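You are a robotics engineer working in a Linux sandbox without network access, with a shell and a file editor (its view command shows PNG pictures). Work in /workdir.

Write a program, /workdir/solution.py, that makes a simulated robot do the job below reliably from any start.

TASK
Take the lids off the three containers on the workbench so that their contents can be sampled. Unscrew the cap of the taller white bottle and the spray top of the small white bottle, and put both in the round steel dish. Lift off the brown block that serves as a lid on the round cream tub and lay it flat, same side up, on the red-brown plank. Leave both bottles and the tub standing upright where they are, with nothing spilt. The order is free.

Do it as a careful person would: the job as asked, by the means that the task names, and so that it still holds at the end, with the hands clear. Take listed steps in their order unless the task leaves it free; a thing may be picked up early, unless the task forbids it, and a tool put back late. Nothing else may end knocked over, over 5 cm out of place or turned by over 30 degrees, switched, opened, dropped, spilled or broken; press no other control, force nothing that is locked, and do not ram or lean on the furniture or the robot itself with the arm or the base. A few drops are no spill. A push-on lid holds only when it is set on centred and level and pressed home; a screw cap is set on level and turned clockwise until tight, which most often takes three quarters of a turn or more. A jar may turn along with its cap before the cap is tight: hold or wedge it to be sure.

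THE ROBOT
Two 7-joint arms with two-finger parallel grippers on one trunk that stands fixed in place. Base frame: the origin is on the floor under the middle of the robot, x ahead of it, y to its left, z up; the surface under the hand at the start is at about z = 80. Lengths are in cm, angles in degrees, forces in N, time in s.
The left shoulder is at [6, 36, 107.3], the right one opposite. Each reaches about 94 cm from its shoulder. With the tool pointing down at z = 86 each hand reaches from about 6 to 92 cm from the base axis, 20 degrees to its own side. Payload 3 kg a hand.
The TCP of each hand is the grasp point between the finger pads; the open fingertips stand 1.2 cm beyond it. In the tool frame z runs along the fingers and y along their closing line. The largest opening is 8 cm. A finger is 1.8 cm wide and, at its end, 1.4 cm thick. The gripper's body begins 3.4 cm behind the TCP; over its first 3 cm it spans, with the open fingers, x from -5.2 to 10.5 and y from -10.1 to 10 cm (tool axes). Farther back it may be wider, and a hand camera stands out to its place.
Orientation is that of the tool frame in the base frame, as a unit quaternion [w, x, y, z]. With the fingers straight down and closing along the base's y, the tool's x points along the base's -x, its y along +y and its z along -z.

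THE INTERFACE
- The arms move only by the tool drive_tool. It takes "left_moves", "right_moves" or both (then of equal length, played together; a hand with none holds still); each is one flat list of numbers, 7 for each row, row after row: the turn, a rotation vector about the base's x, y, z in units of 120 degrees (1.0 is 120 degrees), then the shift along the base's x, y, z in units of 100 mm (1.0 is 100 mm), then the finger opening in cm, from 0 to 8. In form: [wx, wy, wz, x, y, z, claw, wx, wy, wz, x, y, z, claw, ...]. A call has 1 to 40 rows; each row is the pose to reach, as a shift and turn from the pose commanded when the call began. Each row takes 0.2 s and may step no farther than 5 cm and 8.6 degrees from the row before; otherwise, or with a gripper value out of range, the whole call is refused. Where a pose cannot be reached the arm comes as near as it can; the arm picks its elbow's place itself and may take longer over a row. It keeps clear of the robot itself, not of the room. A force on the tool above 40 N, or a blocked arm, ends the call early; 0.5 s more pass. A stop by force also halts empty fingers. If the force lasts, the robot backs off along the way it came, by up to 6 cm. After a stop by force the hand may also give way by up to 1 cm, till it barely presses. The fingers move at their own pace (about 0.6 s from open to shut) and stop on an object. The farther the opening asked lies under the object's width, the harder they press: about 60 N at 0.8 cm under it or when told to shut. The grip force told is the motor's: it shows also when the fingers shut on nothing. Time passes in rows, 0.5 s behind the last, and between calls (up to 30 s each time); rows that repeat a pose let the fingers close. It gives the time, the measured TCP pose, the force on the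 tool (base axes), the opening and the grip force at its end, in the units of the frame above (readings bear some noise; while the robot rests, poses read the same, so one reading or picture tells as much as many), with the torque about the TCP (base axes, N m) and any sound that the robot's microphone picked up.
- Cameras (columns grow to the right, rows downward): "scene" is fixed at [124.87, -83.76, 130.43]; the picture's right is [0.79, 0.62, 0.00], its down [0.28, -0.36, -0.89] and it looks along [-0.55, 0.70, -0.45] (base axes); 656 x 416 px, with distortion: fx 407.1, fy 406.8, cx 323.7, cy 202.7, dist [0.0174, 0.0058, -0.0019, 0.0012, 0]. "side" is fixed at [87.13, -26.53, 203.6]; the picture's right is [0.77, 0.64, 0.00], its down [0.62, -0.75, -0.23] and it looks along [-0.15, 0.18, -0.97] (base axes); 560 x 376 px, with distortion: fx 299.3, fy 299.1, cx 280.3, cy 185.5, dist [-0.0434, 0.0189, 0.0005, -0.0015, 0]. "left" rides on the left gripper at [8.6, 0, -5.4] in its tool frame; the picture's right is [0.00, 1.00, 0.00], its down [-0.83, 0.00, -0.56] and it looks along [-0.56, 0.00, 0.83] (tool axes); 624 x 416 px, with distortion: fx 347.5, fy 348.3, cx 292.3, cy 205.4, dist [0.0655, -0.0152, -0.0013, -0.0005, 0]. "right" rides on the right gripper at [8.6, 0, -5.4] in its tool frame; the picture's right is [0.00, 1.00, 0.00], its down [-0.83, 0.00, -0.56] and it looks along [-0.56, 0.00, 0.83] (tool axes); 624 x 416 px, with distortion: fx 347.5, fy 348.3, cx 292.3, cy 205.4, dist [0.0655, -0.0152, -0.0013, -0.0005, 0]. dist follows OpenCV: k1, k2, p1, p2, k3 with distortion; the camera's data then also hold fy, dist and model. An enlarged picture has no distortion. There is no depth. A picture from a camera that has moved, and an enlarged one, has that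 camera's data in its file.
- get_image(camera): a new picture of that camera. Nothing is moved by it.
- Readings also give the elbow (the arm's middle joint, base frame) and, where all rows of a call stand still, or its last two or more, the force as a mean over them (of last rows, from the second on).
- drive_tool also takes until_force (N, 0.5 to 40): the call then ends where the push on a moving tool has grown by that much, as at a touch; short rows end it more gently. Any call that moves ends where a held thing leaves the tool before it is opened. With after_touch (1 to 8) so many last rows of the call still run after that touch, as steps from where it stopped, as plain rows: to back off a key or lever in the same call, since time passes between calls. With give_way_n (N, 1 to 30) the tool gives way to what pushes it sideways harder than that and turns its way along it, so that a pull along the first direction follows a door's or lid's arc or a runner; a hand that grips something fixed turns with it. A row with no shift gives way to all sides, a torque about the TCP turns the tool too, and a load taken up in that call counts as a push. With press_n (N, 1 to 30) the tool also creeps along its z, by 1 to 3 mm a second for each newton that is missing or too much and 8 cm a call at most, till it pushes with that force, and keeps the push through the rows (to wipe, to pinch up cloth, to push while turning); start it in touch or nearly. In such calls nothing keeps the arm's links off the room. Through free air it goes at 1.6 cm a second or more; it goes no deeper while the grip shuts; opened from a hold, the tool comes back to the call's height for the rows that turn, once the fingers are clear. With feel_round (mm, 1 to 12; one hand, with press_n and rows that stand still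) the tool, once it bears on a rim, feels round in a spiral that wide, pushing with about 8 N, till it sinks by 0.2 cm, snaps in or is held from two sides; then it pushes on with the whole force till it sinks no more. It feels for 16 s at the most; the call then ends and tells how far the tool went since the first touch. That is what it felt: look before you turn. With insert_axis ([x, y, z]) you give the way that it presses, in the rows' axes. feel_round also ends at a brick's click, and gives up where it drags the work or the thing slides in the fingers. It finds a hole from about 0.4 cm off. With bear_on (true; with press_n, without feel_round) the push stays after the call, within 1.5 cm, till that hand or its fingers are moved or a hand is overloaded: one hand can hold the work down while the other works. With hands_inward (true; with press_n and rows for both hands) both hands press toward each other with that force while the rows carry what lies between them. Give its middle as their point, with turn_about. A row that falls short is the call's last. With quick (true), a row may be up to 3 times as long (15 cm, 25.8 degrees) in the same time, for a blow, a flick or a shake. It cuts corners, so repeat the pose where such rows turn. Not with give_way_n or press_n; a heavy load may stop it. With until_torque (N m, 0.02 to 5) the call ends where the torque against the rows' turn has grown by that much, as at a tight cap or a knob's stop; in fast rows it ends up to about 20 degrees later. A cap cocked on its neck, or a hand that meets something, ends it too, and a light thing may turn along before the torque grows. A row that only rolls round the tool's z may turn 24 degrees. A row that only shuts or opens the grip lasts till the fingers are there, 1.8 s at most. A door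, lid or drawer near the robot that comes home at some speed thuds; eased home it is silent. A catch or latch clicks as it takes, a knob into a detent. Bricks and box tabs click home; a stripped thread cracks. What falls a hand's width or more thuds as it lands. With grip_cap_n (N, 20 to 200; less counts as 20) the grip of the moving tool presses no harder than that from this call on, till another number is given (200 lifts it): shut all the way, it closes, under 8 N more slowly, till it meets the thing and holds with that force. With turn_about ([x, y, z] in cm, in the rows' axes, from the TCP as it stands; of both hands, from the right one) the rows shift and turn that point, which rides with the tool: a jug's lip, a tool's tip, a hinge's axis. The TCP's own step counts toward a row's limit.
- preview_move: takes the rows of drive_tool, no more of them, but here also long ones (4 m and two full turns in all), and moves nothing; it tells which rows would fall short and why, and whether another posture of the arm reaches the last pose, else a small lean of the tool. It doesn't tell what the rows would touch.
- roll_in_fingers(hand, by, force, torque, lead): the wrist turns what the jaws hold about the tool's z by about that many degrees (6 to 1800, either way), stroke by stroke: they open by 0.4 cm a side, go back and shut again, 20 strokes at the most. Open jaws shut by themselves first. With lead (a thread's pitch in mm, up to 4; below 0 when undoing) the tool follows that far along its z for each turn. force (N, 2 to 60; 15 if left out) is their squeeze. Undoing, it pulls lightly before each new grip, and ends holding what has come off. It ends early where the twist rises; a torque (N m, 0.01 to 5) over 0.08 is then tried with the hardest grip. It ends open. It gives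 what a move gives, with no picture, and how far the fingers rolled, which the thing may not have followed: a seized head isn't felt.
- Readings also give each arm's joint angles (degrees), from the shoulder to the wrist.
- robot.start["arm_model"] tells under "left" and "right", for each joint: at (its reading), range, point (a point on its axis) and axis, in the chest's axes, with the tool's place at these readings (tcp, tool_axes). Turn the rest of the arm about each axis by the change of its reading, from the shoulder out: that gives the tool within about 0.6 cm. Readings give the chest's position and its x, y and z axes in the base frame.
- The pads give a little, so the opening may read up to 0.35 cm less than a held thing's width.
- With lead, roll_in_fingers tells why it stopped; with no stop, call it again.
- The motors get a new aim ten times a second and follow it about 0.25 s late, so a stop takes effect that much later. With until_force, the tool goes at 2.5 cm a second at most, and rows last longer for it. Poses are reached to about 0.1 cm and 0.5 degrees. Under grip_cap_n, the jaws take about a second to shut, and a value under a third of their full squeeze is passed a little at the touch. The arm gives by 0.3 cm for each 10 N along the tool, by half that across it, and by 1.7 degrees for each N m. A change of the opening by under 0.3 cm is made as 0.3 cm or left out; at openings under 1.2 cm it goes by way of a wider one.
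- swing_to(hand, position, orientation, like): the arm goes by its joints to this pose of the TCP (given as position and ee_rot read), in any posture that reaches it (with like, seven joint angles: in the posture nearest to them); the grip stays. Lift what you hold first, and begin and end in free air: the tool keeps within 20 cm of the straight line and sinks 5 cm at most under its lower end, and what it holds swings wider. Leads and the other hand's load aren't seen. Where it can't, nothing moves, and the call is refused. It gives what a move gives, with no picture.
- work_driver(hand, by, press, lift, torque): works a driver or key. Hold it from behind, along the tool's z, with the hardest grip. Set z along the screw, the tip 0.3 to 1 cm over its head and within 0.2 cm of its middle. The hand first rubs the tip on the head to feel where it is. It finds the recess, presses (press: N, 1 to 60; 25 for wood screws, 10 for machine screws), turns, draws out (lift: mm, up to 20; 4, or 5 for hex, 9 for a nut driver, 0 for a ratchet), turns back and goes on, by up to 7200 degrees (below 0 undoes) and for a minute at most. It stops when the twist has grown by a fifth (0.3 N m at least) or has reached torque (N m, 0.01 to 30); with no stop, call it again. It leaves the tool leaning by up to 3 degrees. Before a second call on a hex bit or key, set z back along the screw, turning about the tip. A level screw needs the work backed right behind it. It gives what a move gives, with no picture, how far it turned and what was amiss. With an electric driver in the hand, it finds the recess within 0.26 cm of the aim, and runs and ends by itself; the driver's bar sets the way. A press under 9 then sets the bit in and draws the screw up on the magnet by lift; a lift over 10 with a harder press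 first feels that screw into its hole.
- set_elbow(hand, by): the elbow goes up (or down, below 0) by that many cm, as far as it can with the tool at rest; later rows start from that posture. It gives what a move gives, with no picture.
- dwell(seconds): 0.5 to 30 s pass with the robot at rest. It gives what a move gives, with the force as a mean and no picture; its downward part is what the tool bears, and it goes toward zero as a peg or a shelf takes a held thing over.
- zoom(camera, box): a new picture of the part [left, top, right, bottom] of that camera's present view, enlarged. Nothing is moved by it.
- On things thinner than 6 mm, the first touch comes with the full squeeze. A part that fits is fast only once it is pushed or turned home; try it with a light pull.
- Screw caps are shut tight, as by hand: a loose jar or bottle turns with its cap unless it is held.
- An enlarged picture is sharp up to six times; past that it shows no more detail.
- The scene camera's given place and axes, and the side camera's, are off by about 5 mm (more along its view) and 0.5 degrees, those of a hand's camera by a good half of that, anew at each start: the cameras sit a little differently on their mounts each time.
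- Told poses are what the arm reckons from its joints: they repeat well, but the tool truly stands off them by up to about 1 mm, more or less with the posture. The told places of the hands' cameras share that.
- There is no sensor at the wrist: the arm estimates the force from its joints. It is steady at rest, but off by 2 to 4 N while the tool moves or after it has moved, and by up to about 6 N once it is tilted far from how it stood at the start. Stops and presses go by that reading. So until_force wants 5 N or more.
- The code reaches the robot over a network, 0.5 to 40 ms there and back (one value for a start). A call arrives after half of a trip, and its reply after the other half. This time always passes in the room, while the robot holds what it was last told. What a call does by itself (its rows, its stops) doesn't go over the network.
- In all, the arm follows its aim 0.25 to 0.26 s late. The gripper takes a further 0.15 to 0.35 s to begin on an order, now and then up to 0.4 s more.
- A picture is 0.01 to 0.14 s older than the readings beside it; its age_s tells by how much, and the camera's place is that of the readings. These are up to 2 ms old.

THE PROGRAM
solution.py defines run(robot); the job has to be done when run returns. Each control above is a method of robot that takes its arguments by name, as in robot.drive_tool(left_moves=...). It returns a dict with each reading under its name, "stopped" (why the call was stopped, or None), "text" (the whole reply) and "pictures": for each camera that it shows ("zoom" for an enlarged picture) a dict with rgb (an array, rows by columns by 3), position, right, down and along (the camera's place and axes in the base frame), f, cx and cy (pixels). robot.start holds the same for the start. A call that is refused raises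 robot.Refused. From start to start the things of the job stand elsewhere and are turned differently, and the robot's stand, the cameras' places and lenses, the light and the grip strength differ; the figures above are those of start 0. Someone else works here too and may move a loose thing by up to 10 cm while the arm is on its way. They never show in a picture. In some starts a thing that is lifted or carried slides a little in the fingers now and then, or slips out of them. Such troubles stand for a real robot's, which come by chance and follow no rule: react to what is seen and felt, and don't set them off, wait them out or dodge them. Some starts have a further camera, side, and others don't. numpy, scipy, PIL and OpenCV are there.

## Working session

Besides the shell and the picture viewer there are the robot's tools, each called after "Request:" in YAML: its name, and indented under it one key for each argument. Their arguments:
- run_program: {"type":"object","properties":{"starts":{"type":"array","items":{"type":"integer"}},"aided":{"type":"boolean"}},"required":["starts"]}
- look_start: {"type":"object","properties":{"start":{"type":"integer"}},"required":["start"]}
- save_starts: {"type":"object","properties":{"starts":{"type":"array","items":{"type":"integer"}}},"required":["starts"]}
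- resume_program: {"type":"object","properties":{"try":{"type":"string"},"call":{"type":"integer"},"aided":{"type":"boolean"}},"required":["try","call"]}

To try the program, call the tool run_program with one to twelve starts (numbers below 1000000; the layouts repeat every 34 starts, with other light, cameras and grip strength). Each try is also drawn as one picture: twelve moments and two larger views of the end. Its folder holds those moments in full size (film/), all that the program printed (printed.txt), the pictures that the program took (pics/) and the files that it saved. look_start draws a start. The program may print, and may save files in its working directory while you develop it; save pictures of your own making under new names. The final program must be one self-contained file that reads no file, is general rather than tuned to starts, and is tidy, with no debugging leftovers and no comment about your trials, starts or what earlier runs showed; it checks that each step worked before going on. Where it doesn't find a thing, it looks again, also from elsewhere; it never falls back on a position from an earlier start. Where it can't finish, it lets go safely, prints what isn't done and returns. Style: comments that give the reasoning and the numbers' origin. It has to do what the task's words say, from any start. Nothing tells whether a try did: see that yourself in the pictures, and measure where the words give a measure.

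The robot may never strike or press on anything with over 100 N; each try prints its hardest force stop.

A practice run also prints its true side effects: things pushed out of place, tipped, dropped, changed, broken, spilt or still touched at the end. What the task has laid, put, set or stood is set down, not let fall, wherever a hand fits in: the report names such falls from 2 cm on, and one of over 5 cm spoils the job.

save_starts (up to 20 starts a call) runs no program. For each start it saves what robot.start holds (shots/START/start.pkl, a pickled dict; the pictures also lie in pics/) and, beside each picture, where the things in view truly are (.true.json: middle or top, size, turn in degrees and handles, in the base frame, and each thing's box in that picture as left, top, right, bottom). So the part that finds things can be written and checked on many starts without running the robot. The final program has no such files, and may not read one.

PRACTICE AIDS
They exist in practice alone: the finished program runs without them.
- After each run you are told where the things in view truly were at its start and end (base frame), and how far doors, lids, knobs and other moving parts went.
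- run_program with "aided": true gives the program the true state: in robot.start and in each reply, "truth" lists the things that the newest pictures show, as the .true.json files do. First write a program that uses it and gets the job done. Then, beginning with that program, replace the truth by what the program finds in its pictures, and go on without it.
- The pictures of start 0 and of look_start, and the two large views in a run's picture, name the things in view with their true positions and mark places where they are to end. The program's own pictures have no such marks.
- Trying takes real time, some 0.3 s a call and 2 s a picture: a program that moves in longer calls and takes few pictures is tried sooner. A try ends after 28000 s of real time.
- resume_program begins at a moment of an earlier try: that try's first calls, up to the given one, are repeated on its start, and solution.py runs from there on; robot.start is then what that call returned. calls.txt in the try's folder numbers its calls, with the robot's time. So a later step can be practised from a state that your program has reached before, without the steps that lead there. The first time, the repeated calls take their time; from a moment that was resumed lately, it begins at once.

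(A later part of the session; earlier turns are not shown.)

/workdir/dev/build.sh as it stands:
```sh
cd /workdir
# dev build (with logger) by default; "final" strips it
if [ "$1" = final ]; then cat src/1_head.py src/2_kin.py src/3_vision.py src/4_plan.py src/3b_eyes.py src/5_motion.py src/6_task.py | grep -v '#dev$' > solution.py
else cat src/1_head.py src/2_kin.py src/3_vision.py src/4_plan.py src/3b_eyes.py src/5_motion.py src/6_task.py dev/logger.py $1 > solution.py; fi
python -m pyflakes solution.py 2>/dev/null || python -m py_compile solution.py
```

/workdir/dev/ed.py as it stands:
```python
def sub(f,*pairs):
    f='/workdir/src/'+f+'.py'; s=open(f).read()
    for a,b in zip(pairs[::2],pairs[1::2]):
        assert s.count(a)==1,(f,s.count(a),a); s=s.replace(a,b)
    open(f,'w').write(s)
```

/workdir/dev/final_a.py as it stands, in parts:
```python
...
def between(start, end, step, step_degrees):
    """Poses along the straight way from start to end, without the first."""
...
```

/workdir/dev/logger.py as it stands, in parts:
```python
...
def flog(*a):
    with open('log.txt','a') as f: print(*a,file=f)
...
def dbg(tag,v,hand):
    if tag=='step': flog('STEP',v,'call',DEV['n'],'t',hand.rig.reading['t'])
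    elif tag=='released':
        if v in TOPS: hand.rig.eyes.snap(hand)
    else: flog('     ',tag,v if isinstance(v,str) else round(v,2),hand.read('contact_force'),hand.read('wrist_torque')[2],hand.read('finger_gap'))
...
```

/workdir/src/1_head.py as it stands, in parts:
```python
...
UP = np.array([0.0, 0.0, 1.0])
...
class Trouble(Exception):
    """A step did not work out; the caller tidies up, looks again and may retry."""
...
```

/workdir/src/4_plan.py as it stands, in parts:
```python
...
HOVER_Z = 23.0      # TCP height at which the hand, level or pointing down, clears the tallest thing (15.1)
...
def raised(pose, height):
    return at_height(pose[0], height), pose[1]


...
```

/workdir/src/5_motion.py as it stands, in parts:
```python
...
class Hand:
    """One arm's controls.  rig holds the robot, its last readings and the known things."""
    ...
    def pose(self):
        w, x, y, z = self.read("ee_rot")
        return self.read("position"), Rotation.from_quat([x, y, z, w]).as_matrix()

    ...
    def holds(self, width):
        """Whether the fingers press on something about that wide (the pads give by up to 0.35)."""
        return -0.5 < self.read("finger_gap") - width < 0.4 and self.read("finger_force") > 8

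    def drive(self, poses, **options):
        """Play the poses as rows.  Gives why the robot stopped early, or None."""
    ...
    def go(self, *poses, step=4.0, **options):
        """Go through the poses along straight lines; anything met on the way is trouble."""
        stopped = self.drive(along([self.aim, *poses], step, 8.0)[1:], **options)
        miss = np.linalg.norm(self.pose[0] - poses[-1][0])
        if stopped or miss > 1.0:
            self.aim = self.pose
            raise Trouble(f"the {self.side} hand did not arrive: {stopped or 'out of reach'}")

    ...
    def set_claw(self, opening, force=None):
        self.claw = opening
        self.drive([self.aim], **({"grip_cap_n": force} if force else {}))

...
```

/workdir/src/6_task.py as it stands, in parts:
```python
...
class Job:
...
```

Request:
run_program:
  starts: [1020,1021,1022,1023,1024,1025,1026,1027,1028,1029,1030,1031]

```text
start 1020: the program ran to its end; ended at 339 s after 244 calls; force stops 0; side effects: none; picture: runs/033_start1020/film.png
truly, at the start (base frame, cm): refill bottle middle [74.5, 32.3, 87.4], turned -115.0 degrees; steel parts dish middle [60.4, 53.2, 81.9], turned -151.0 degrees; small spray bottle middle [66.4, 24.0, 85.1], turned -83.0 degrees; sanding block middle [73.0, -5.0, 90.0], turned 90.0 degrees; hardwood plank middle [86.5, -34.0, 80.9], turned 161.0 degrees; bottle cap middle [74.5, 32.3, 94.3], turned -115.0 degrees; spray button middle [66.4, 24.0, 91.5], slid to -0.0 (shut 0.0, open 0.4); sprayer collar middle [66.4, 24.0, 89.8], turned -83.0 degrees; screw tub middle [73.0, -5.0, 84.3], turned 90.0 degrees
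truly, at the end (base frame, cm): refill bottle middle [74.4, 32.4, 87.4], turned -115.0 degrees; steel parts dish middle [60.4, 53.2, 81.9], turned -151.0 degrees; small spray bottle middle [66.4, 24.0, 85.1], turned -83.0 degrees; sanding block middle [86.3, -33.7, 83.3], turned -19.0 degrees; hardwood plank middle [86.5, -34.0, 80.9], turned 161.0 degrees; spray button middle [59.9, 52.1, 82.8], slid to -0.0 (shut 0.0, open 0.4); sprayer collar middle [59.9, 52.1, 81.1], turned -138.0 degrees; bottle cap middle [60.8, 54.6, 81.2], turned -116.0 degrees
truly, parts that move: spray button slides from 0 (shut) to 4 (open) mm: -0 at the start, -0 to -0 on the way, -0 at the end; battery release button slides from 0 (shut) to 4 (open) mm: -0 at the start, -0 to -0 on the way, -0 at the end

start 1021: the program ran to its end; ended at 272 s after 200 calls; force stops 0; side effects: none; picture: runs/033_start1021/film.png
truly, at the start (base frame, cm): refill bottle middle [60.5, -1.2, 87.4], turned -170.0 degrees; steel parts dish middle [55.4, 33.0, 81.9], turned -11.0 degrees; small spray bottle middle [71.1, 16.6, 85.1], turned -42.0 degrees; sanding block middle [68.0, -10.0, 90.0], turned 90.0 degrees; hardwood plank middle [61.4, -39.0, 80.9], turned -84.0 degrees; bottle cap middle [60.5, -1.2, 94.3], turned -170.0 degrees; spray button middle [71.1, 16.6, 91.5], slid to -0.0 (shut 0.0, open 0.4); screw tub middle [68.0, -10.0, 84.3], turned 90.0 degrees; sprayer collar middle [71.1, 16.6, 89.8], turned -42.0 degrees
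truly, at the end (base frame, cm): refill bottle middle [60.4, -1.3, 87.4], turned -170.0 degrees; steel parts dish middle [55.4, 33.0, 81.9], turned -11.0 degrees; small spray bottle middle [71.1, 16.6, 85.1], turned -42.0 degrees; sanding block middle [61.5, -39.0, 83.3], turned 96.0 degrees; hardwood plank middle [61.4, -39.0, 80.9], turned -84.0 degrees; spray button middle [54.7, 32.3, 82.8], slid to -0.0 (shut 0.0, open 0.4); sprayer collar middle [54.7, 32.3, 81.1], turned -43.0 degrees; bottle cap middle [56.9, 33.7, 81.2], turned 100.0 degrees
truly, parts that move: spray button slides from 0 (shut) to 4 (open) mm: -0 at the start, -0 to -0 on the way, -0 at the end

start 1022: the program ran to its end; ended at 341 s after 239 calls; force stops 0; side effects: none; picture: runs/033_start1022/film.png
truly, at the start (base frame, cm): refill bottle middle [63.1, 11.1, 87.4], turned -127.0 degrees; steel parts dish middle [66.7, 48.0, 81.9], turned -84.0 degrees; small spray bottle middle [73.6, 17.3, 85.1], turned 164.0 degrees; sanding block middle [73.0, -10.0, 90.0], turned 90.0 degrees; hardwood plank middle [57.5, -40.9, 80.9], turned 88.0 degrees; bottle cap middle [63.1, 11.1, 94.3], turned -127.0 degrees; spray button middle [73.6, 17.3, 91.5], slid to -0.0 (shut 0.0, open 0.4); sprayer collar middle [73.6, 17.3, 89.8], turned 164.0 degrees; screw tub middle [73.0, -10.0, 84.3], turned 90.0 degrees
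truly, at the end (base frame, cm): refill bottle middle [63.2, 11.4, 87.4], turned -128.0 degrees; steel parts dish middle [66.7, 48.0, 81.9], turned -84.0 degrees; small spray bottle middle [73.6, 17.3, 85.1], turned 172.0 degrees; sanding block middle [57.5, -40.9, 83.3], turned 88.0 degrees; hardwood plank middle [57.5, -40.9, 80.9], turned 88.0 degrees; spray button middle [66.7, 46.8, 82.8], slid to -0.0 (shut 0.0, open 0.4); sprayer collar middle [66.7, 46.8, 81.1], turned -159.0 degrees; bottle cap middle [66.2, 49.3, 81.2], turned -70.0 degrees
truly, parts that move: spray button slides from 0 (shut) to 4 (open) mm: -0 at the start, -0 to -0 on the way, -0 at the end

start 1023: the program ran to its end; ended at 293 s after 202 calls; force stops 0; side effects: none; picture: runs/033_start1023/film.png
truly, at the start (base frame, cm): refill bottle middle [55.1, 7.4, 87.4], turned -105.0 degrees; steel parts dish middle [58.1, 66.7, 81.9], turned -143.0 degrees; small spray bottle middle [68.6, 24.7, 85.1], turned 91.0 degrees; sanding block middle [68.0, 0.0, 90.0], turned 90.0 degrees; hardwood plank middle [67.6, -32.0, 80.9], turned 174.0 degrees; spray button middle [68.6, 24.7, 91.5], slid to -0.0 (shut 0.0, open 0.4); bottle cap middle [55.1, 7.4, 94.3], turned -105.0 degrees; sprayer collar middle [68.6, 24.7, 89.8], turned 91.0 degrees; screw tub middle [68.0, 0.0, 84.3], turned 90.0 degrees
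truly, at the end (base frame, cm): refill bottle middle [55.0, 7.4, 87.4], turned -104.0 degrees; steel parts dish middle [58.1, 66.7, 81.9], turned -143.0 degrees; small spray bottle middle [68.4, 24.3, 85.1], turned 90.0 degrees; sanding block middle [67.7, -32.0, 83.3], turned 174.0 degrees; hardwood plank middle [67.6, -32.0, 80.9], turned 174.0 degrees
truly, parts that move: spray button slides from 0 (shut) to 4 (open) mm: -0 at the start, -0 to -0 on the way, -0 at the end

start 1024: the program ran to its end; ended at 330 s after 239 calls; force stops 0; side effects: none; picture: runs/033_start1024/film.png
truly, at the start (base frame, cm): refill bottle middle [53.4, 17.4, 87.4], turned 94.0 degrees; steel parts dish middle [76.4, 25.2, 81.9], turned 134.0 degrees; small spray bottle middle [59.2, 25.5, 85.1], turned 46.0 degrees; sanding block middle [73.0, -5.0, 90.0], turned 90.0 degrees; hardwood plank middle [87.2, -24.1, 80.9], turned -166.0 degrees; bottle cap middle [53.4, 17.4, 94.3], turned 94.0 degrees; spray button middle [59.2, 25.5, 91.5], slid to -0.0 (shut 0.0, open 0.4); sprayer collar middle [59.2, 25.5, 89.8], turned 46.0 degrees; screw tub middle [73.0, -5.0, 84.3], turned 90.0 degrees
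truly, at the end (base frame, cm): refill bottle middle [53.9, 17.4, 87.4], turned 92.0 degrees; steel parts dish middle [76.4, 25.2, 81.9], turned 134.0 degrees; small spray bottle middle [59.2, 25.5, 85.1], turned 51.0 degrees; sanding block middle [87.0, -24.0, 83.3], turned 15.0 degrees; hardwood plank middle [87.2, -24.1, 80.9], turned -166.0 degrees
truly, parts that move: spray button slides from 0 (shut) to 4 (open) mm: -0 at the start, -0 to -0 on the way, -0 at the end; battery release button slides from 0 (shut) to 4 (open) mm: -0 at the start, -0 to -0 on the way, -0 at the end

start 1025: the program ran to its end; ended at 355 s after 262 calls; force stops 0; side effects: none; picture: runs/033_start1025/film.png
truly, at the start (base frame, cm): refill bottle middle [75.1, 18.7, 87.4], turned 111.0 degrees; steel parts dish middle [67.5, 52.6, 81.9], turned -16.0 degrees; small spray bottle middle [75.2, 37.5, 85.1], turned 163.0 degrees; sanding block middle [78.0, 0.0, 90.0], turned 90.0 degrees; hardwood plank middle [67.5, -31.5, 80.9], turned 127.0 degrees; spray button middle [75.2, 37.5, 91.5], slid to -0.0 (shut 0.0, open 0.4); sprayer collar middle [75.2, 37.5, 89.8], turned 163.0 degrees; screw tub middle [78.0, 0.0, 84.3], turned 90.0 degrees; bottle cap middle [75.1, 18.7, 94.3], turned 111.0 degrees
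truly, at the end (base frame, cm): refill bottle middle [75.0, 18.8, 87.4], turned 114.0 degrees; steel parts dish middle [67.5, 52.6, 81.9], turned -16.0 degrees; small spray bottle middle [75.2, 37.6, 85.1], turned 159.0 degrees; sanding block middle [67.7, -31.6, 83.3], turned 127.0 degrees; hardwood plank middle [67.5, -31.5, 80.9], turned 127.0 degrees; spray button middle [66.9, 52.0, 82.8], slid to -0.0 (shut 0.0, open 0.4)
truly, parts that move: spray button slides from 0 (shut) to 4 (open) mm: -0 at the start, -0 to -0 on the way, -0 at the end
the hands cannot work on the spray bottle here; looking again

start 1026: the program ran to its end; ended at 332 s after 238 calls; force stops 0; side effects: none; picture: runs/033_start1026/film.png
truly, at the start (base frame, cm): refill bottle middle [64.6, 19.6, 87.4], turned -130.0 degrees; steel parts dish middle [62.9, 57.3, 81.9], turned 174.0 degrees; small spray bottle middle [59.2, 8.1, 85.1], turned -56.0 degrees; sanding block middle [73.0, -5.0, 90.0], turned 90.0 degrees; hardwood plank middle [79.8, -32.4, 80.9], turned 172.0 degrees; bottle cap middle [64.6, 19.6, 94.3], turned -130.0 degrees; spray button middle [59.2, 8.1, 91.5], slid to -0.0 (shut 0.0, open 0.4); sprayer collar middle [59.2, 8.1, 89.8], turned -56.0 degrees; screw tub middle [73.0, -5.0, 84.3], turned 90.0 degrees
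truly, at the end (base frame, cm): refill bottle middle [64.6, 19.6, 87.4], turned -132.0 degrees; steel parts dish middle [62.9, 57.3, 81.9], turned 174.0 degrees; small spray bottle middle [59.1, 8.1, 85.1], turned -56.0 degrees; sanding block middle [79.7, -32.4, 83.3], turned 172.0 degrees; hardwood plank middle [79.8, -32.4, 80.9], turned 172.0 degrees; spray button middle [62.0, 56.8, 82.8], slid to -0.0 (shut 0.0, open 0.4)
truly, parts that move: spray button slides from 0 (shut) to 4 (open) mm: -0 at the start, -0 to -0 on the way, -0 at the end; blower trigger slides from 0 (shut) to 7 (open) mm: -0 at the start, -0 to -0 on the way, -0 at the end; battery release button slides from 0 (shut) to 4 (open) mm: -0 at the start, -0 to -0 on the way, -0 at the end

start 1027: the program ran to its end; ended at 425 s after 314 calls; force stops 0; side effects: none; picture: runs/033_start1027/film.png
truly, at the start (base frame, cm): refill bottle middle [75.5, 29.1, 87.4], turned 39.0 degrees; steel parts dish middle [74.0, 53.4, 81.9], turned 173.0 degrees; small spray bottle middle [58.9, 36.2, 85.1], turned 75.0 degrees; sanding block middle [78.0, -5.0, 90.0], turned 90.0 degrees; hardwood plank middle [63.6, -22.0, 80.9], turned 82.0 degrees; spray button middle [58.9, 36.2, 91.5], slid to -0.0 (shut 0.0, open 0.4); sprayer collar middle [58.9, 36.2, 89.8], turned 75.0 degrees; bottle cap middle [75.5, 29.1, 94.3], turned 39.0 degrees; screw tub middle [78.0, -5.0, 84.3], turned 90.0 degrees
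truly, at the end (base frame, cm): refill bottle middle [75.6, 29.1, 87.4], turned 40.0 degrees; steel parts dish middle [74.0, 53.4, 81.9], turned 173.0 degrees; small spray bottle middle [59.0, 36.9, 85.1], turned 81.0 degrees; sanding block middle [63.6, -22.0, 83.3], turned 82.0 degrees; hardwood plank middle [63.6, -22.0, 80.9], turned 82.0 degrees
truly, parts that move: spray button slides from 0 (shut) to 4 (open) mm: -0 at the start, -0 to -0 on the way, -0 at the end; blower trigger slides from 0 (shut) to 7 (open) mm: -0 at the start, -0 to -0 on the way, -0 at the end; battery release button slides from 0 (shut) to 4 (open) mm: -0 at the start, -0 to -0 on the way, -0 at the end
the spray top does not come off; looking again

start 1028: the program ran to its end; ended at 327 s after 233 calls; force stops 0; side effects: none; picture: runs/033_start1028/film.png
truly, at the start (base frame, cm): refill bottle middle [65.7, 11.7, 87.4], turned -113.0 degrees; steel parts dish middle [63.0, 41.5, 81.9], turned 86.0 degrees; small spray bottle middle [65.5, 25.0, 85.1], turned 166.0 degrees; sanding block middle [73.0, 0.0, 90.0], turned 90.0 degrees; hardwood plank middle [72.3, -31.6, 80.9], turned 158.0 degrees; spray button middle [65.5, 25.0, 91.5], slid to -0.0 (shut 0.0, open 0.4); sprayer collar middle [65.5, 25.0, 89.8], turned 166.0 degrees; bottle cap middle [65.7, 11.7, 94.3], turned -113.0 degrees; screw tub middle [73.0, 0.0, 84.3], turned 90.0 degrees
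truly, at the end (base frame, cm): refill bottle middle [65.6, 12.1, 87.4], turned -111.0 degrees; steel parts dish middle [63.0, 41.5, 81.9], turned 86.0 degrees; small spray bottle middle [65.4, 25.1, 85.1], turned 162.0 degrees; sanding block middle [72.5, -31.6, 83.3], turned 158.0 degrees; hardwood plank middle [72.3, -31.6, 80.9], turned 158.0 degrees; spray button middle [62.5, 40.8, 82.8], slid to -0.0 (shut 0.0, open 0.4); sprayer collar middle [62.5, 40.8, 81.1], turned 35.0 degrees; bottle cap middle [63.7, 43.1, 81.2], turned -114.0 degrees
truly, parts that move: spray button slides from 0 (shut) to 4 (open) mm: -0 at the start, -0 to -0 on the way, -0 at the end

start 1029: the program ran to its end; ended at 293 s after 206 calls; force stops 0; side effects: none; picture: runs/033_start1029/film.png
truly, at the start (base frame, cm): refill bottle middle [70.8, 18.5, 87.4], turned 68.0 degrees; steel parts dish middle [68.7, 64.6, 81.9], turned 123.0 degrees; small spray bottle middle [51.6, 28.0, 85.1], turned 32.0 degrees; sanding block middle [68.0, 0.0, 90.0], turned 90.0 degrees; hardwood plank middle [65.7, -29.6, 80.9], turned 161.0 degrees; spray button middle [51.6, 28.0, 91.5], slid to -0.0 (shut 0.0, open 0.4); sprayer collar middle [51.6, 28.0, 89.8], turned 32.0 degrees; bottle cap middle [70.8, 18.5, 94.3], turned 68.0 degrees; screw tub middle [68.0, 0.0, 84.3], turned 90.0 degrees
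truly, at the end (base frame, cm): refill bottle middle [70.8, 18.6, 87.4], turned 67.0 degrees; steel parts dish middle [68.7, 64.6, 81.9], turned 123.0 degrees; small spray bottle middle [51.6, 28.0, 85.1], turned 32.0 degrees; sanding block middle [65.6, -29.7, 83.3], turned 161.0 degrees; hardwood plank middle [65.7, -29.6, 80.9], turned 161.0 degrees
truly, parts that move: spray button slides from 0 (shut) to 4 (open) mm: -0 at the start, -0 to -0 on the way, -0 at the end; blower trigger slides from 0 (shut) to 7 (open) mm: -0 at the start, -0 to -0 on the way, -0 at the end; battery release button slides from 0 (shut) to 4 (open) mm: -0 at the start, -0 to -0 on the way, -0 at the end; charge gauge key slides from 0 (shut) to 2 (open) mm: -0 at the start, -0 to -0 on the way, -0 at the end

start 1030: the program ran to its end; ended at 291 s after 206 calls; force stops 0; side effects: none; picture: runs/033_start1030/film.png
truly, at the start (base frame, cm): refill bottle middle [61.2, 35.8, 87.4], turned -82.0 degrees; steel parts dish middle [66.0, 54.2, 81.9], turned 19.0 degrees; small spray bottle middle [59.7, 12.4, 85.1], turned -110.0 degrees; sanding block middle [73.0, 0.0, 90.0], turned 90.0 degrees; hardwood plank middle [59.1, -11.9, 80.9], turned -98.0 degrees; bottle cap middle [61.2, 35.8, 94.3], turned -82.0 degrees; screw tub middle [73.0, 0.0, 84.3], turned 90.0 degrees; spray button middle [59.7, 12.4, 91.5], slid to -0.0 (shut 0.0, open 0.4); sprayer collar middle [59.7, 12.4, 89.8], turned -110.0 degrees
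truly, at the end (base frame, cm): refill bottle middle [61.1, 35.7, 87.4], turned -76.0 degrees; steel parts dish middle [66.0, 54.2, 81.9], turned 19.0 degrees; small spray bottle middle [59.6, 12.5, 85.1], turned -110.0 degrees; sanding block middle [59.2, -12.0, 83.3], turned 81.0 degrees; hardwood plank middle [59.1, -11.9, 80.9], turned -98.0 degrees; spray button middle [65.2, 53.6, 82.8], slid to -0.0 (shut 0.0, open 0.4)
truly, parts that move: spray button slides from 0 (shut) to 4 (open) mm: -0 at the start, -0 to -0 on the way, -0 at the end; blower trigger slides from 0 (shut) to 7 (open) mm: -0 at the start, -0 to -0 on the way, -0 at the end

start 1031: the program ran to its end; ended at 315 s after 230 calls; force stops 0; side effects: none; picture: runs/033_start1031/film.png
truly, at the start (base frame, cm): refill bottle middle [70.6, 33.9, 87.4], turned 164.0 degrees; steel parts dish middle [68.4, 54.0, 81.9], turned -140.0 degrees; small spray bottle middle [69.0, 12.0, 85.1], turned -77.0 degrees; sanding block middle [73.0, -5.0, 90.0], turned 90.0 degrees; hardwood plank middle [66.9, -34.5, 80.9], turned 99.0 degrees; bottle cap middle [70.6, 33.9, 94.3], turned 164.0 degrees; screw tub middle [73.0, -5.0, 84.3], turned 90.0 degrees; spray button middle [69.0, 12.0, 91.5], slid to -0.0 (shut 0.0, open 0.4); sprayer collar middle [69.0, 12.0, 89.8], turned -77.0 degrees
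truly, at the end (base frame, cm): refill bottle middle [70.6, 34.0, 87.4], turned 164.0 degrees; steel parts dish middle [68.4, 54.0, 81.9], turned -140.0 degrees; small spray bottle middle [69.0, 12.0, 85.1], turned -77.0 degrees; sanding block middle [67.0, -34.4, 83.3], turned 99.0 degrees; hardwood plank middle [66.9, -34.5, 80.9], turned 99.0 degrees
truly, parts that move: spray button slides from 0 (shut) to 4 (open) mm: -0 at the start, -0 to -0 on the way, -0 at the end
```

```bash
cd /workdir; ls runs/033_start1020/pics | tail -14 | tr '\n' ' '; cat > dev/endcheck.py <<'E'
import sys,glob,cv2,numpy as np
ims=[]
for d in sorted(sum((glob.glob(f'/workdir/runs/{r}_start*') for r in sys.argv[1:]),[])):
    im=cv2.imread(sorted(glob.glob(d+'/pics/*left.png'))[-1])[60:320,130:460].copy()
    cv2.putText(im,d.split('start')[-1],(4,18),0,.6,(0,255,255),2); ims.append(cv2.resize(im,(264,208),interpolation=cv2.INTER_AREA))
while len(ims)%4: ims.append(ims[0]*0)
cv2.imwrite('/workdir/dev/v.png',np.vstack([np.hstack(ims[i:i+4]) for i in range(0,len(ims),4)]))
E
python dev/endcheck.py 033
```

```text
256_left.json 256_left.png 259_left.json 259_left.png 262_left.json 262_left.png 266_left.json 266_left.png 271_right.json 271_right.png 274_right.json 274_right.png 277_right.json 277_right.png 
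```

View /workdir/dev/v.png

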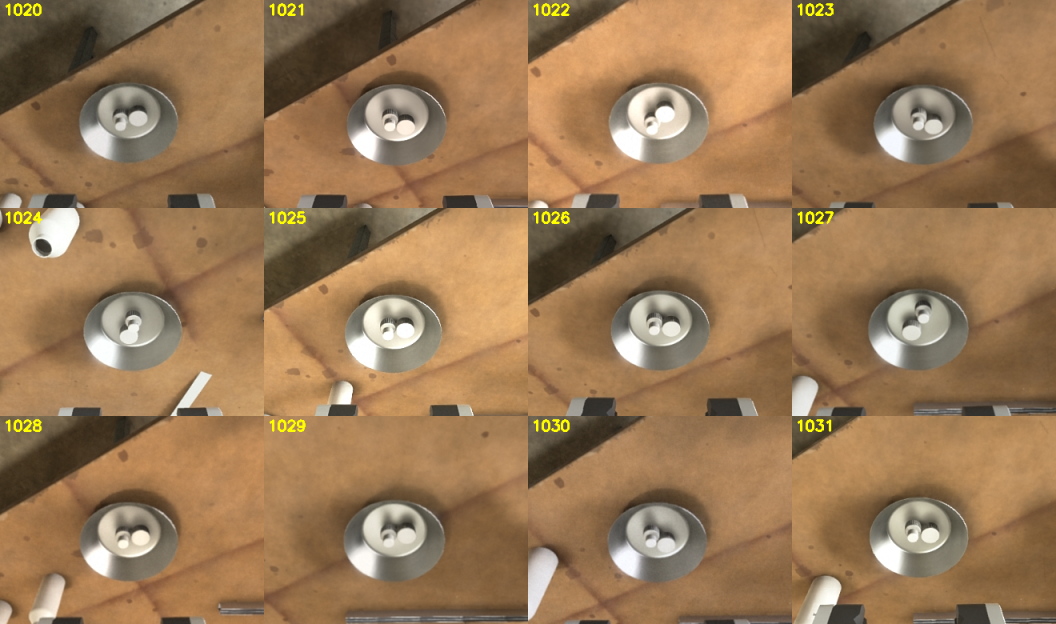

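```bash
cd /workdir; sh dev/build.sh
```

```text
(no output)
```

Request:
run_program:
  starts: [1027]
  aided: true

```text
start 1027: the program ran to its end; ended at 317 s after 247 calls; force stops 0; side effects: none; picture: runs/034_start1027/film.png
truly, at the start (base frame, cm): refill bottle middle [75.5, 29.1, 87.4], turned 39.0 degrees; steel parts dish middle [74.0, 53.4, 81.9], turned 173.0 degrees; small spray bottle middle [58.9, 36.2, 85.1], turned 75.0 degrees; sanding block middle [78.0, -5.0, 90.0], turned 90.0 degrees; hardwood plank middle [63.6, -22.0, 80.9], turned 82.0 degrees; spray button middle [58.9, 36.2, 91.5], slid to -0.0 (shut 0.0, open 0.4); sprayer collar middle [58.9, 36.2, 89.8], turned 75.0 degrees; bottle cap middle [75.5, 29.1, 94.3], turned 39.0 degrees; screw tub middle [78.0, -5.0, 84.3], turned 90.0 degrees
truly, at the end (base frame, cm): refill bottle middle [75.5, 29.2, 87.4], turned 46.0 degrees; steel parts dish middle [74.0, 53.4, 81.9], turned 173.0 degrees; small spray bottle middle [59.0, 36.2, 85.1], turned 79.0 degrees; sanding block middle [63.6, -21.9, 83.3], turned 82.0 degrees; hardwood plank middle [63.6, -22.0, 80.9], turned 82.0 degrees
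truly, parts that move: spray button slides from 0 (shut) to 4 (open) mm: -0 at the start, -0 to -0 on the way, -0 at the end; blower trigger slides from 0 (shut) to 7 (open) mm: -0 at the start, -0 to -0 on the way, -0 at the end; battery release button slides from 0 (shut) to 4 (open) mm: -0 at the start, -0 to -0 on the way, -0 at the end
```

```bash
cd /workdir; cp dev/final_a.py solution.py; d=$(ls -d runs/*_start1027 | tail -1); echo $d; awk '/STEP the spray bottle is still/{f=1} f' $d/log.txt | grep -v " p[0-9]* " | cut -c1-200 | tr -s ' ' | head -50
```

```text
runs/034_start1027
STEP the spray bottle is still shut call 159 t 198.7
 stroke spray bottle [-1.6 0.7 0.1] 0.12 2.29
 pull 0.37 [ 0.9 2.5 -6.8] 0.03 2.29
 stroke spray bottle [ 0. -1.7 -5.7] 0.18 2.31
 pull 0.47 [ 2.4 0.1 -10.7] 0.0 2.31
 stroke spray bottle [ 1.6 -1.3 -3.5] 0.06 2.29
 pull 0.39 [ 2.3 -0.7 -10.8] 0.07 2.29
 stroke spray bottle [ 0.4 -2.1 0. ] 0.12 2.31
 pull 0.66 [ 0.4 -1. -0.1] 0.06 2.31
STEP the spray bottle is not back in its place call 219 t 287.8
STEP inspect call 225 t 295.2
```

```bash
cd /workdir; cmp solution.py dev/final_a.py && echo same; awk '$1>=170 && $1<=256{printf "%s:%s%s ", $1,$2,($4=="drive_tool"?"":"("$4")")}' runs/033_start1027/calls.txt; echo; awk '$1>=170 && $1<=212{printf "%s:%s%s ", $1,$2,($4=="drive_tool"?"":"("$4")")}' runs/034_start1027/calls.txt; echo; sed -n '/def unscrew/,/does not come off/p' src/6_task.py
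```

```text
same
170:217.9 171:220.2 172:221.8 173:224.7 174:225.4 175:226.1 176:227.2 177:230.1 178:231.4 179:234.7 180:235.4 181:236.2 182:237.2 183:240.2 184:241.3 185:244.2 186:244.9 187:246.2 188:246.9 189:247.8 190:250.7 191:251.6 192:254.5 193:255.2 194:255.9 195:257.0 196:259.9 197:261.2 198:264.1 199:264.8 200:265.5 201:266.6 202:269.5 203:270.4 204:273.3 205:274.1 206:274.8 207:275.7 208:278.7 209:279.8 210:282.7 211:283.4 212:284.1 213:285.0 214:287.9 215:289.0 216:291.9 217:292.6 218:293.3 219:294.4 220:297.3 221:298.5 222:301.4 223:302.1 224:302.8 225:303.9 226:306.8 227:307.9 228:310.8 229:311.5 230:312.2 231:313.3 232:316.2 233:317.3 234:318.6 235:319.7 236:323.9(swing_to) 237:324.6 238:325.5 239:326.8 240:327.9 241:329.2 242:331.6(swing_to) 243:333.9(swing_to) 244:334.6 245:336.6(swing_to) 246:337.3 247:337.3(get_image) 248:339.3(swing_to) 249:340.0 250:340.0(get_image) 251:343.0(swing_to) 252:343.7 253:344.4 254:346.7(swing_to) 255:349.0(swing_to) 256:349.7 
170:212.7(swing_to) 171:213.4 172:213.4(get_image) 173:214.4 174:214.4(get_image) 175:216.5 176:216.5(get_image) 177:217.7 178:219.0 179:220.1 180:221.9(swing_to) 181:222.6 182:222.6(get_image) 183:223.7 184:226.0 185:227.7 186:230.8 187:231.5 188:232.2 189:233.3 190:236.2 191:237.3 192:240.2 193:240.9 194:241.6 195:242.5 196:245.4 197:246.5 198:249.4 199:250.1 200:250.8 201:251.7 202:254.6 203:255.8 204:258.6 205:259.4 206:260.5 207:267.8 208:267.8(get_image) 209:275.2 210:276.1 211:277.4 212:278.9 
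    def unscrew(self, name, plan):
        """Turn the top off stroke by stroke; ends with it in the left hand, clear of the neck."""
        hand, bottle = self.left, BOTTLES[name]
        planned = dict(self.things)
        top = at_height(self.right.aim[0], bottle.grip_z)       # the holding pads have centred the bottle
        first = pointing_down(plan.turn_heading, plan.turn_lean)
        open_claw = 2 * bottle.lid_radius + 1.2
        hand.set_claw(open_claw + 0.6)
        hand.travel(raised((top, first), HOVER_Z), plan.turn_joints)
        self.confirm(hand, name, planned, measure=False)
        hand.go((top + 4.5 * UP, first))
        hand.descend((top, first))
        pitch = 0.4 * plan.stroke / 360         # the thread rises 0.4 a turn
        for turned in range(0, 900, plan.stroke):       # the thread is about one turn long; allow for slip
            hand.set_claw(0.0, force=200)
            if not hand.holds(2 * bottle.lid_radius):
                raise Trouble(f"the fingers missed the {bottle.lid}")
            # Once the top is loose, 0.25 more than the thread's rise keeps a pull of 3 on it, so
            # that it comes off where the thread ends instead of being wrenched there.  A loose
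            # top takes 0.15 N m, a tight one 0.7.
            loose = name in self.loosened
            shares = np.linspace(0, 1, int(plan.stroke / 7.5) + 1)[1:]
            rows = [(top + (pitch + 0.25 * loose) * min(1.0, 0.4 + share) * UP, turn("z", share * plan.stroke) @ first)
                    for share in shares]
            hand.drive(rows, **({"until_torque": 0.6} if loose else {}))
            self.loosened.add(name)
            dbg("stroke", name, hand)  #dev
            # Pulled by 0.7, the hand follows all the way if the top is free.  If the thread holds,
            # the arm's give (0.3 for 10 N) takes up 0.25 or more of it.
            before = hand.pose[0][2]
            hand.drive([(hand.aim[0] + 0.7 * UP, hand.aim[1])])
            dbg("pull", hand.pose[0][2] - before, hand)  #dev
            if hand.pose[0][2] - before > 0.48:
                stopped = hand.drive(between(hand.aim, raised(hand.aim, bottle.grip_z + 2.5), 0.5, 8.0), until_force=10)
                if not hand.holds(2 * bottle.lid_radius):
                    raise Trouble(f"the {bottle.lid} slipped out")
                if not stopped:
                    self.opened.add(name)
                    return
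            hand.drive([(top + pitch * UP, hand.aim[1])])
            hand.set_claw(open_claw)
            top = top + pitch * UP * (turned < 360)
            hand.go((top, first))
        raise Trouble(f"the {bottle.lid} does not come off")
```

```bash
cd /workdir; cat > solution.py <<'E'
import numpy as np
from scipy.spatial.transform import Rotation as R
def show(t,r): print(t,r['left_position'],r['left_contact_force'],r['left_wrist_torque'],r['left_finger_gap'],'| R',r['right_position'],r['right_contact_force'],r['right_finger_gap'],(r.get('stopped') or '')[:40])
def look(robot):
    for c in ('right','scene'):
        for t in robot.get_image(camera=c).get('truth',[]):
            if t['name'] in('sprayer collar','small spray bottle'): print('  ',c,t['name'],t['centre'],t['yaw'],t['tilt'])
def run(robot):
    show('start',robot.start); look(robot)
    r=robot.drive_tool(left_moves=[0,0,0,0,0,0.07,0]); show('pull',r); look(robot)
    for i in range(3):
        r=robot.drive_tool(left_moves=[0,0,0,0,0,0.03,0]); show('more',r)
    look(robot)
E
```

```text
(no output)
```

Request:
resume_program:
  try: "033_start1027"
  call: 198
  aided: true

```text
start 1027: the program ran to its end; ended at 267 s after 10 calls; force stops 0; side effects: spray bottle is still touched; spray bottle/cap is still touched; picture: runs/035_start1027/film.png
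truly, at the start (base frame, cm): refill bottle middle [75.5, 29.1, 87.4], turned 39.0 degrees; steel parts dish middle [74.0, 53.4, 81.9], turned 173.0 degrees; small spray bottle middle [58.9, 36.2, 85.1], turned 75.0 degrees; sanding block middle [78.0, -5.0, 90.0], turned 90.0 degrees; hardwood plank middle [63.6, -22.0, 80.9], turned 82.0 degrees; spray button middle [58.9, 36.2, 91.5], slid to -0.0 (shut 0.0, open 0.4); sprayer collar middle [58.9, 36.2, 89.8], turned 75.0 degrees; bottle cap middle [75.5, 29.1, 94.3], turned 39.0 degrees; screw tub middle [78.0, -5.0, 84.3], turned 90.0 degrees
truly, at the end (base frame, cm): refill bottle middle [75.6, 29.1, 87.4], turned 40.0 degrees; steel parts dish middle [74.0, 53.4, 81.9], turned 173.0 degrees; small spray bottle middle [58.9, 36.4, 86.2], turned 79.0 degrees; sanding block middle [63.6, -22.0, 83.3], turned 82.0 degrees; hardwood plank middle [63.6, -22.0, 80.9], turned 82.0 degrees; sprayer collar middle [58.9, 36.0, 92.3], turned 150.0 degrees; spray button middle [58.9, 36.0, 94.0], slid to -0.0 (shut 0.0, open 0.4); bottle cap middle [74.3, 52.0, 81.2], turned -49.0 degrees
truly, parts that move: spray button slides from 0 (shut) to 4 (open) mm: -0 at the start, -0 to -0 on the way, -0 at the end; blower trigger slides from 0 (shut) to 7 (open) mm: -0 at the start, -0 to -0 on the way, -0 at the end; battery release button slides from 0 (shut) to 4 (open) mm: -0 at the start, -0 to -0 on the way, -0 at the end
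start [58.93, 36.28, 91.12] [-1.6, 0.3, 5.6] [0.03, -0.05, 0.07] 2.34 | R [58.97, 36.24, 86.94] [0.7, -1.1, -6.4] 3.67 
   right small spray bottle [58.9, 36.3, 86.1] 79.0 1
   right sprayer collar [59.0, 36.2, 91.1] 150.0 1
   scene small spray bottle [58.9, 36.3, 86.1] 79.0 1
   scene sprayer collar [59.0, 36.3, 91.1] 150.0 1
pull [58.91, 36.32, 91.47] [-0.8, 1.8, 0.3] [0.07, -0.23, 0.05] 2.34 | R [58.97, 36.28, 87.28] [-1.7, -2.4, -1.5] 3.67 
   right small spray bottle [59.0, 36.4, 86.4] 79.0 1
   right sprayer collar [59.0, 36.3, 91.4] 150.0 0
   scene small spray bottle [58.9, 36.4, 86.4] 79.0 1
   scene sprayer collar [59.0, 36.3, 91.4] 150.0 0
more [58.87, 36.26, 91.79] [1.6, 0.8, -1.9] [0.02, 0.07, 0.07] 2.34 | R [58.99, 36.31, 87.35] [-2.2, -2.4, 0.2] 3.67 
more [58.83, 36.25, 92.03] [1.2, 1.2, -2.1] [0.03, 0.12, 0.12] 2.34 | R [58.98, 36.31, 87.32] [-1.4, -2.8, 0.0] 3.67 
more [58.82, 36.08, 92.36] [0.0, -1.4, -1.6] [-0.09, 0.0, 0.1] 2.34 | R [58.92, 36.35, 87.07] [-1.3, 0.1, -0.6] 3.67 
   right small spray bottle [58.9, 36.4, 86.2] 79.0 1
   right sprayer collar [58.9, 36.0, 92.3] 150.0 0
   scene small spray bottle [58.9, 36.4, 86.2] 79.0 1
   scene sprayer collar [58.9, 36.0, 92.3] 150.0 0
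```

```bash
cd /workdir; cp solution.py dev/probe.py; cp dev/final_a.py solution.py
```

```text
(no output)
```

```bash
cd /workdir/dev; python - <<'E'
from ed import sub
sub('6_task','''            # Pulled by 0.7, the hand follows all the way if the top is free.  If the thread holds,
            # the arm's give (0.3 for 10 N) takes up 0.25 or more of it.
            before = hand.pose[0][2]
            hand.drive([(hand.aim[0] + 0.7 * UP, hand.aim[1])])
            dbg("pull", hand.pose[0][2] - before, hand)  #dev
            if hand.pose[0][2] - before > 0.48:
                stopped = hand.drive(between(hand.aim, raised(hand.aim, bottle.grip_z + 2.5), 0.5, 8.0), until_force=10)
                if not hand.holds(2 * bottle.lid_radius):
                    raise Trouble(f"the {bottle.lid} slipped out")
                if not stopped:
                    self.opened.add(name)
                    return
            hand.drive([(top + pitch * UP, hand.aim[1])])
            hand.set_claw(open_claw)
''','''            if self.comes_off(bottle):
                self.opened.add(name)
                return
            hand.set_claw(open_claw)
            self.right.regain_aim()
''','''    def put_in_dish(self, lid):''','''    def comes_off(self, bottle):
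        """Pull lightly at the top, and lift it clear of the neck if it follows.  A pull of 0.7 parts
        the hands by as much if it is free; if the thread holds, the arms' give takes up most of it."""
        hand, start = self.left, self.left.aim
        apart = hand.pose[0][2] - self.right.pose[0][2]
        hand.drive([(start[0] + 0.7 * UP, start[1])])
        dbg("pull", hand.pose[0][2] - self.right.pose[0][2] - apart, hand)  #dev
        if hand.pose[0][2] - self.right.pose[0][2] < apart + 0.45:
            hand.drive([(start[0] - 0.25 * UP, start[1])])      # no pull is left when the fingers open
            return False
        stopped = hand.drive(between(hand.aim, raised(hand.aim, bottle.grip_z + 2.5), 0.5, 8.0), until_force=10)
        if not hand.holds(2 * bottle.lid_radius):
            raise Trouble(f"the {bottle.lid} slipped out")
        return not stopped

    def put_in_dish(self, lid):''')
sub('5_motion','''    def rise(self, height=HOVER_Z):''','''    def regain_aim(self):
        """Go back to where the hand was meant to be: at a stop by force it may give way by up to 1."""
        meant = self.aim
        if np.linalg.norm(self.pose[0] - meant[0]) > 0.4:
            self.aim = self.pose
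            self.go(meant, step=0.5)

    def rise(self, height=HOVER_Z):''')
E
cat > inj_lift.py <<'E'

_co=Job.comes_off; _n=collections.Counter()
def comes_off(self,bottle):
    _n[bottle.lid]+=1; hand=self.left
    if _n[bottle.lid]!=2: return _co(self,bottle)
    hand.drive([(hand.aim[0]+0.7*UP,hand.aim[1])])
    s=hand.drive(between(hand.aim, raised(hand.aim, bottle.grip_z + 2.5), 0.5, 8.0), until_force=10)
    flog('FORCED LIFT',bool(s),self.right.pose[0],self.right.aim[0]); return not s
Job.comes_off=comes_off
_ra=Hand.regain_aim
def regain_aim(self):
    a=self.pose[0]-self.aim[0]; _ra(self); flog('      regain',a.round(2),(self.pose[0]-self.aim[0]).round(2))
Hand.regain_aim=regain_aim
E
cd ..; sh dev/build.sh dev/inj_lift.py
```

```text
(no output)
```

Request:
run_program:
  starts: [1027]
  aided: true

```text
start 1027: the program ran to its end; ended at 345 s after 258 calls; force stops 0; side effects: none; picture: runs/036_start1027/film.png
truly, at the start (base frame, cm): refill bottle middle [75.5, 29.1, 87.4], turned 39.0 degrees; steel parts dish middle [74.0, 53.4, 81.9], turned 173.0 degrees; small spray bottle middle [58.9, 36.2, 85.1], turned 75.0 degrees; sanding block middle [78.0, -5.0, 90.0], turned 90.0 degrees; hardwood plank middle [63.6, -22.0, 80.9], turned 82.0 degrees; spray button middle [58.9, 36.2, 91.5], slid to -0.0 (shut 0.0, open 0.4); sprayer collar middle [58.9, 36.2, 89.8], turned 75.0 degrees; bottle cap middle [75.5, 29.1, 94.3], turned 39.0 degrees; screw tub middle [78.0, -5.0, 84.3], turned 90.0 degrees
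truly, at the end (base frame, cm): refill bottle middle [75.5, 29.1, 87.4], turned 41.0 degrees; steel parts dish middle [74.0, 53.4, 81.9], turned 173.0 degrees; small spray bottle middle [58.9, 36.3, 85.1], turned 79.0 degrees; sanding block middle [63.7, -21.8, 83.3], turned 82.0 degrees; hardwood plank middle [63.6, -22.0, 80.9], turned 82.0 degrees
truly, parts that move: spray button slides from 0 (shut) to 4 (open) mm: -0 at the start, -0 to -0 on the way, -0 at the end; blower trigger slides from 0 (shut) to 7 (open) mm: -0 at the start, -0 to -0 on the way, -0 at the end; battery release button slides from 0 (shut) to 4 (open) mm: -0 at the start, -0 to -0 on the way, -0 at the end
the hands cannot work on the tall bottle here; looking again
```

```bash
cd /workdir; d=$(ls -d runs/*_start1027 | tail -1); grep "pull\|regain\|FORCED\|JUMP\|STOP" $d/log.txt | cut -c1-120 | tr -s ' '
```

```text
JUMP call 69 open_bottle/shift_bottle/glide/drive tall bottle held 0.6 [75.5, 29.2, 87.8] [72.4, 27.6, 87.5] 4
JUMP call 69 open_bottle/shift_bottle/glide/drive cap held 0.5 [75.6, 29.2, 94.7] [71.9, 27.4, 94.4] 4
 pull 0.05 [ 2.6 -1.1 -10. ] 0.03 2.73
 regain [ 0.03 -0.01 0.05] [ 0.03 -0.01 0.05]
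 STOP call 127 open_bottle/unscrew/comes_off/drive stopped in row 3 (left hand): the force on the tool changed by as m
FORCED LIFT True [70.91 24.5 86.97] [70.79390173 24.28773465 85.9 ]
 regain [0.09 0.21 1.03] [-0.01 0. 0.05]
 pull 0.59 [0.1 0.1 0. ] -0.06 2.73
JUMP call 144 give_up/release/set_claw/drive tall bottle 0.5 [70.8, 24.3, 87.5] [70.7, 24.8, 87.4] 1
 pull 0.0 [ 0.3 2.7 -7. ] 0.02 2.31
 regain [ 0.02 -0.03 0.05] [ 0.02 -0.03 0.05]
 STOP call 204 open_bottle/unscrew/comes_off/drive stopped in row 3 (left hand): the force on the tool changed by as m
FORCED LIFT True [59.1 36.36 87.11] [58.97186056 36.241575 85.9 ]
 regain [0.09 0.15 1.15] [-0.01 0.01 0.05]
 pull 0.02 [ 4.8 2.3 -11.9] 0.02 2.31
 regain [-0.02 -0.04 0.05] [-0.02 -0.04 0.05]
 pull 0.74 [-0.2 -1. -1.8] 0.2 2.34
```

```bash
cd /workdir/dev; python - <<'E'
from ed import sub
sub('6_task','< apart + 0.45:','< apart + 0.7 / 2:','''if the thread holds, the arms' give takes up most of it."""''','''if the thread holds, both hands rise together."""''')
E
cd ..; sh dev/build.sh final; awk 'length>120{print FNR": "length}' solution.py; grep -c "dbg(\|instrument\|#dev" solution.py; cp solution.py dev/final_b.py
```

```text
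0
```

Request:
run_program:
  starts: [1032]

```text
start 1032: the program ran to its end; ended at 329 s after 238 calls; force stops 0; side effects: none; picture: runs/037_start1032/film.png
truly, at the start (base frame, cm): refill bottle middle [55.3, 9.6, 87.4], turned -83.0 degrees; steel parts dish middle [62.4, 27.2, 81.9], turned -64.0 degrees; small spray bottle middle [70.7, 13.1, 85.1], turned -144.0 degrees; sanding block middle [73.0, -10.0, 90.0], turned 90.0 degrees; hardwood plank middle [83.9, -30.3, 80.9], turned -8.0 degrees; spray button middle [70.7, 13.1, 91.5], slid to -0.0 (shut 0.0, open 0.4); bottle cap middle [55.3, 9.6, 94.3], turned -83.0 degrees; sprayer collar middle [70.7, 13.1, 89.8], turned -144.0 degrees; screw tub middle [73.0, -10.0, 84.3], turned 90.0 degrees
truly, at the end (base frame, cm): refill bottle middle [55.2, 9.6, 87.4], turned -83.0 degrees; steel parts dish middle [62.4, 27.2, 81.9], turned -64.0 degrees; small spray bottle middle [70.7, 13.1, 85.1], turned -137.0 degrees; sanding block middle [83.9, -30.2, 83.3], turned 173.0 degrees; hardwood plank middle [83.9, -30.3, 80.9], turned -8.0 degrees; spray button middle [61.5, 27.9, 82.8], slid to -0.0 (shut 0.0, open 0.4); sprayer collar middle [61.5, 27.9, 81.1], turned 122.0 degrees; bottle cap middle [63.2, 26.0, 81.2], turned -172.0 degrees
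truly, parts that move: spray button slides from 0 (shut) to 4 (open) mm: -0 at the start, -0 to -0 on the way, -0 at the end; battery release button slides from 0 (shut) to 4 (open) mm: -0 at the start, -0 to -0 on the way, -0 at the end
```

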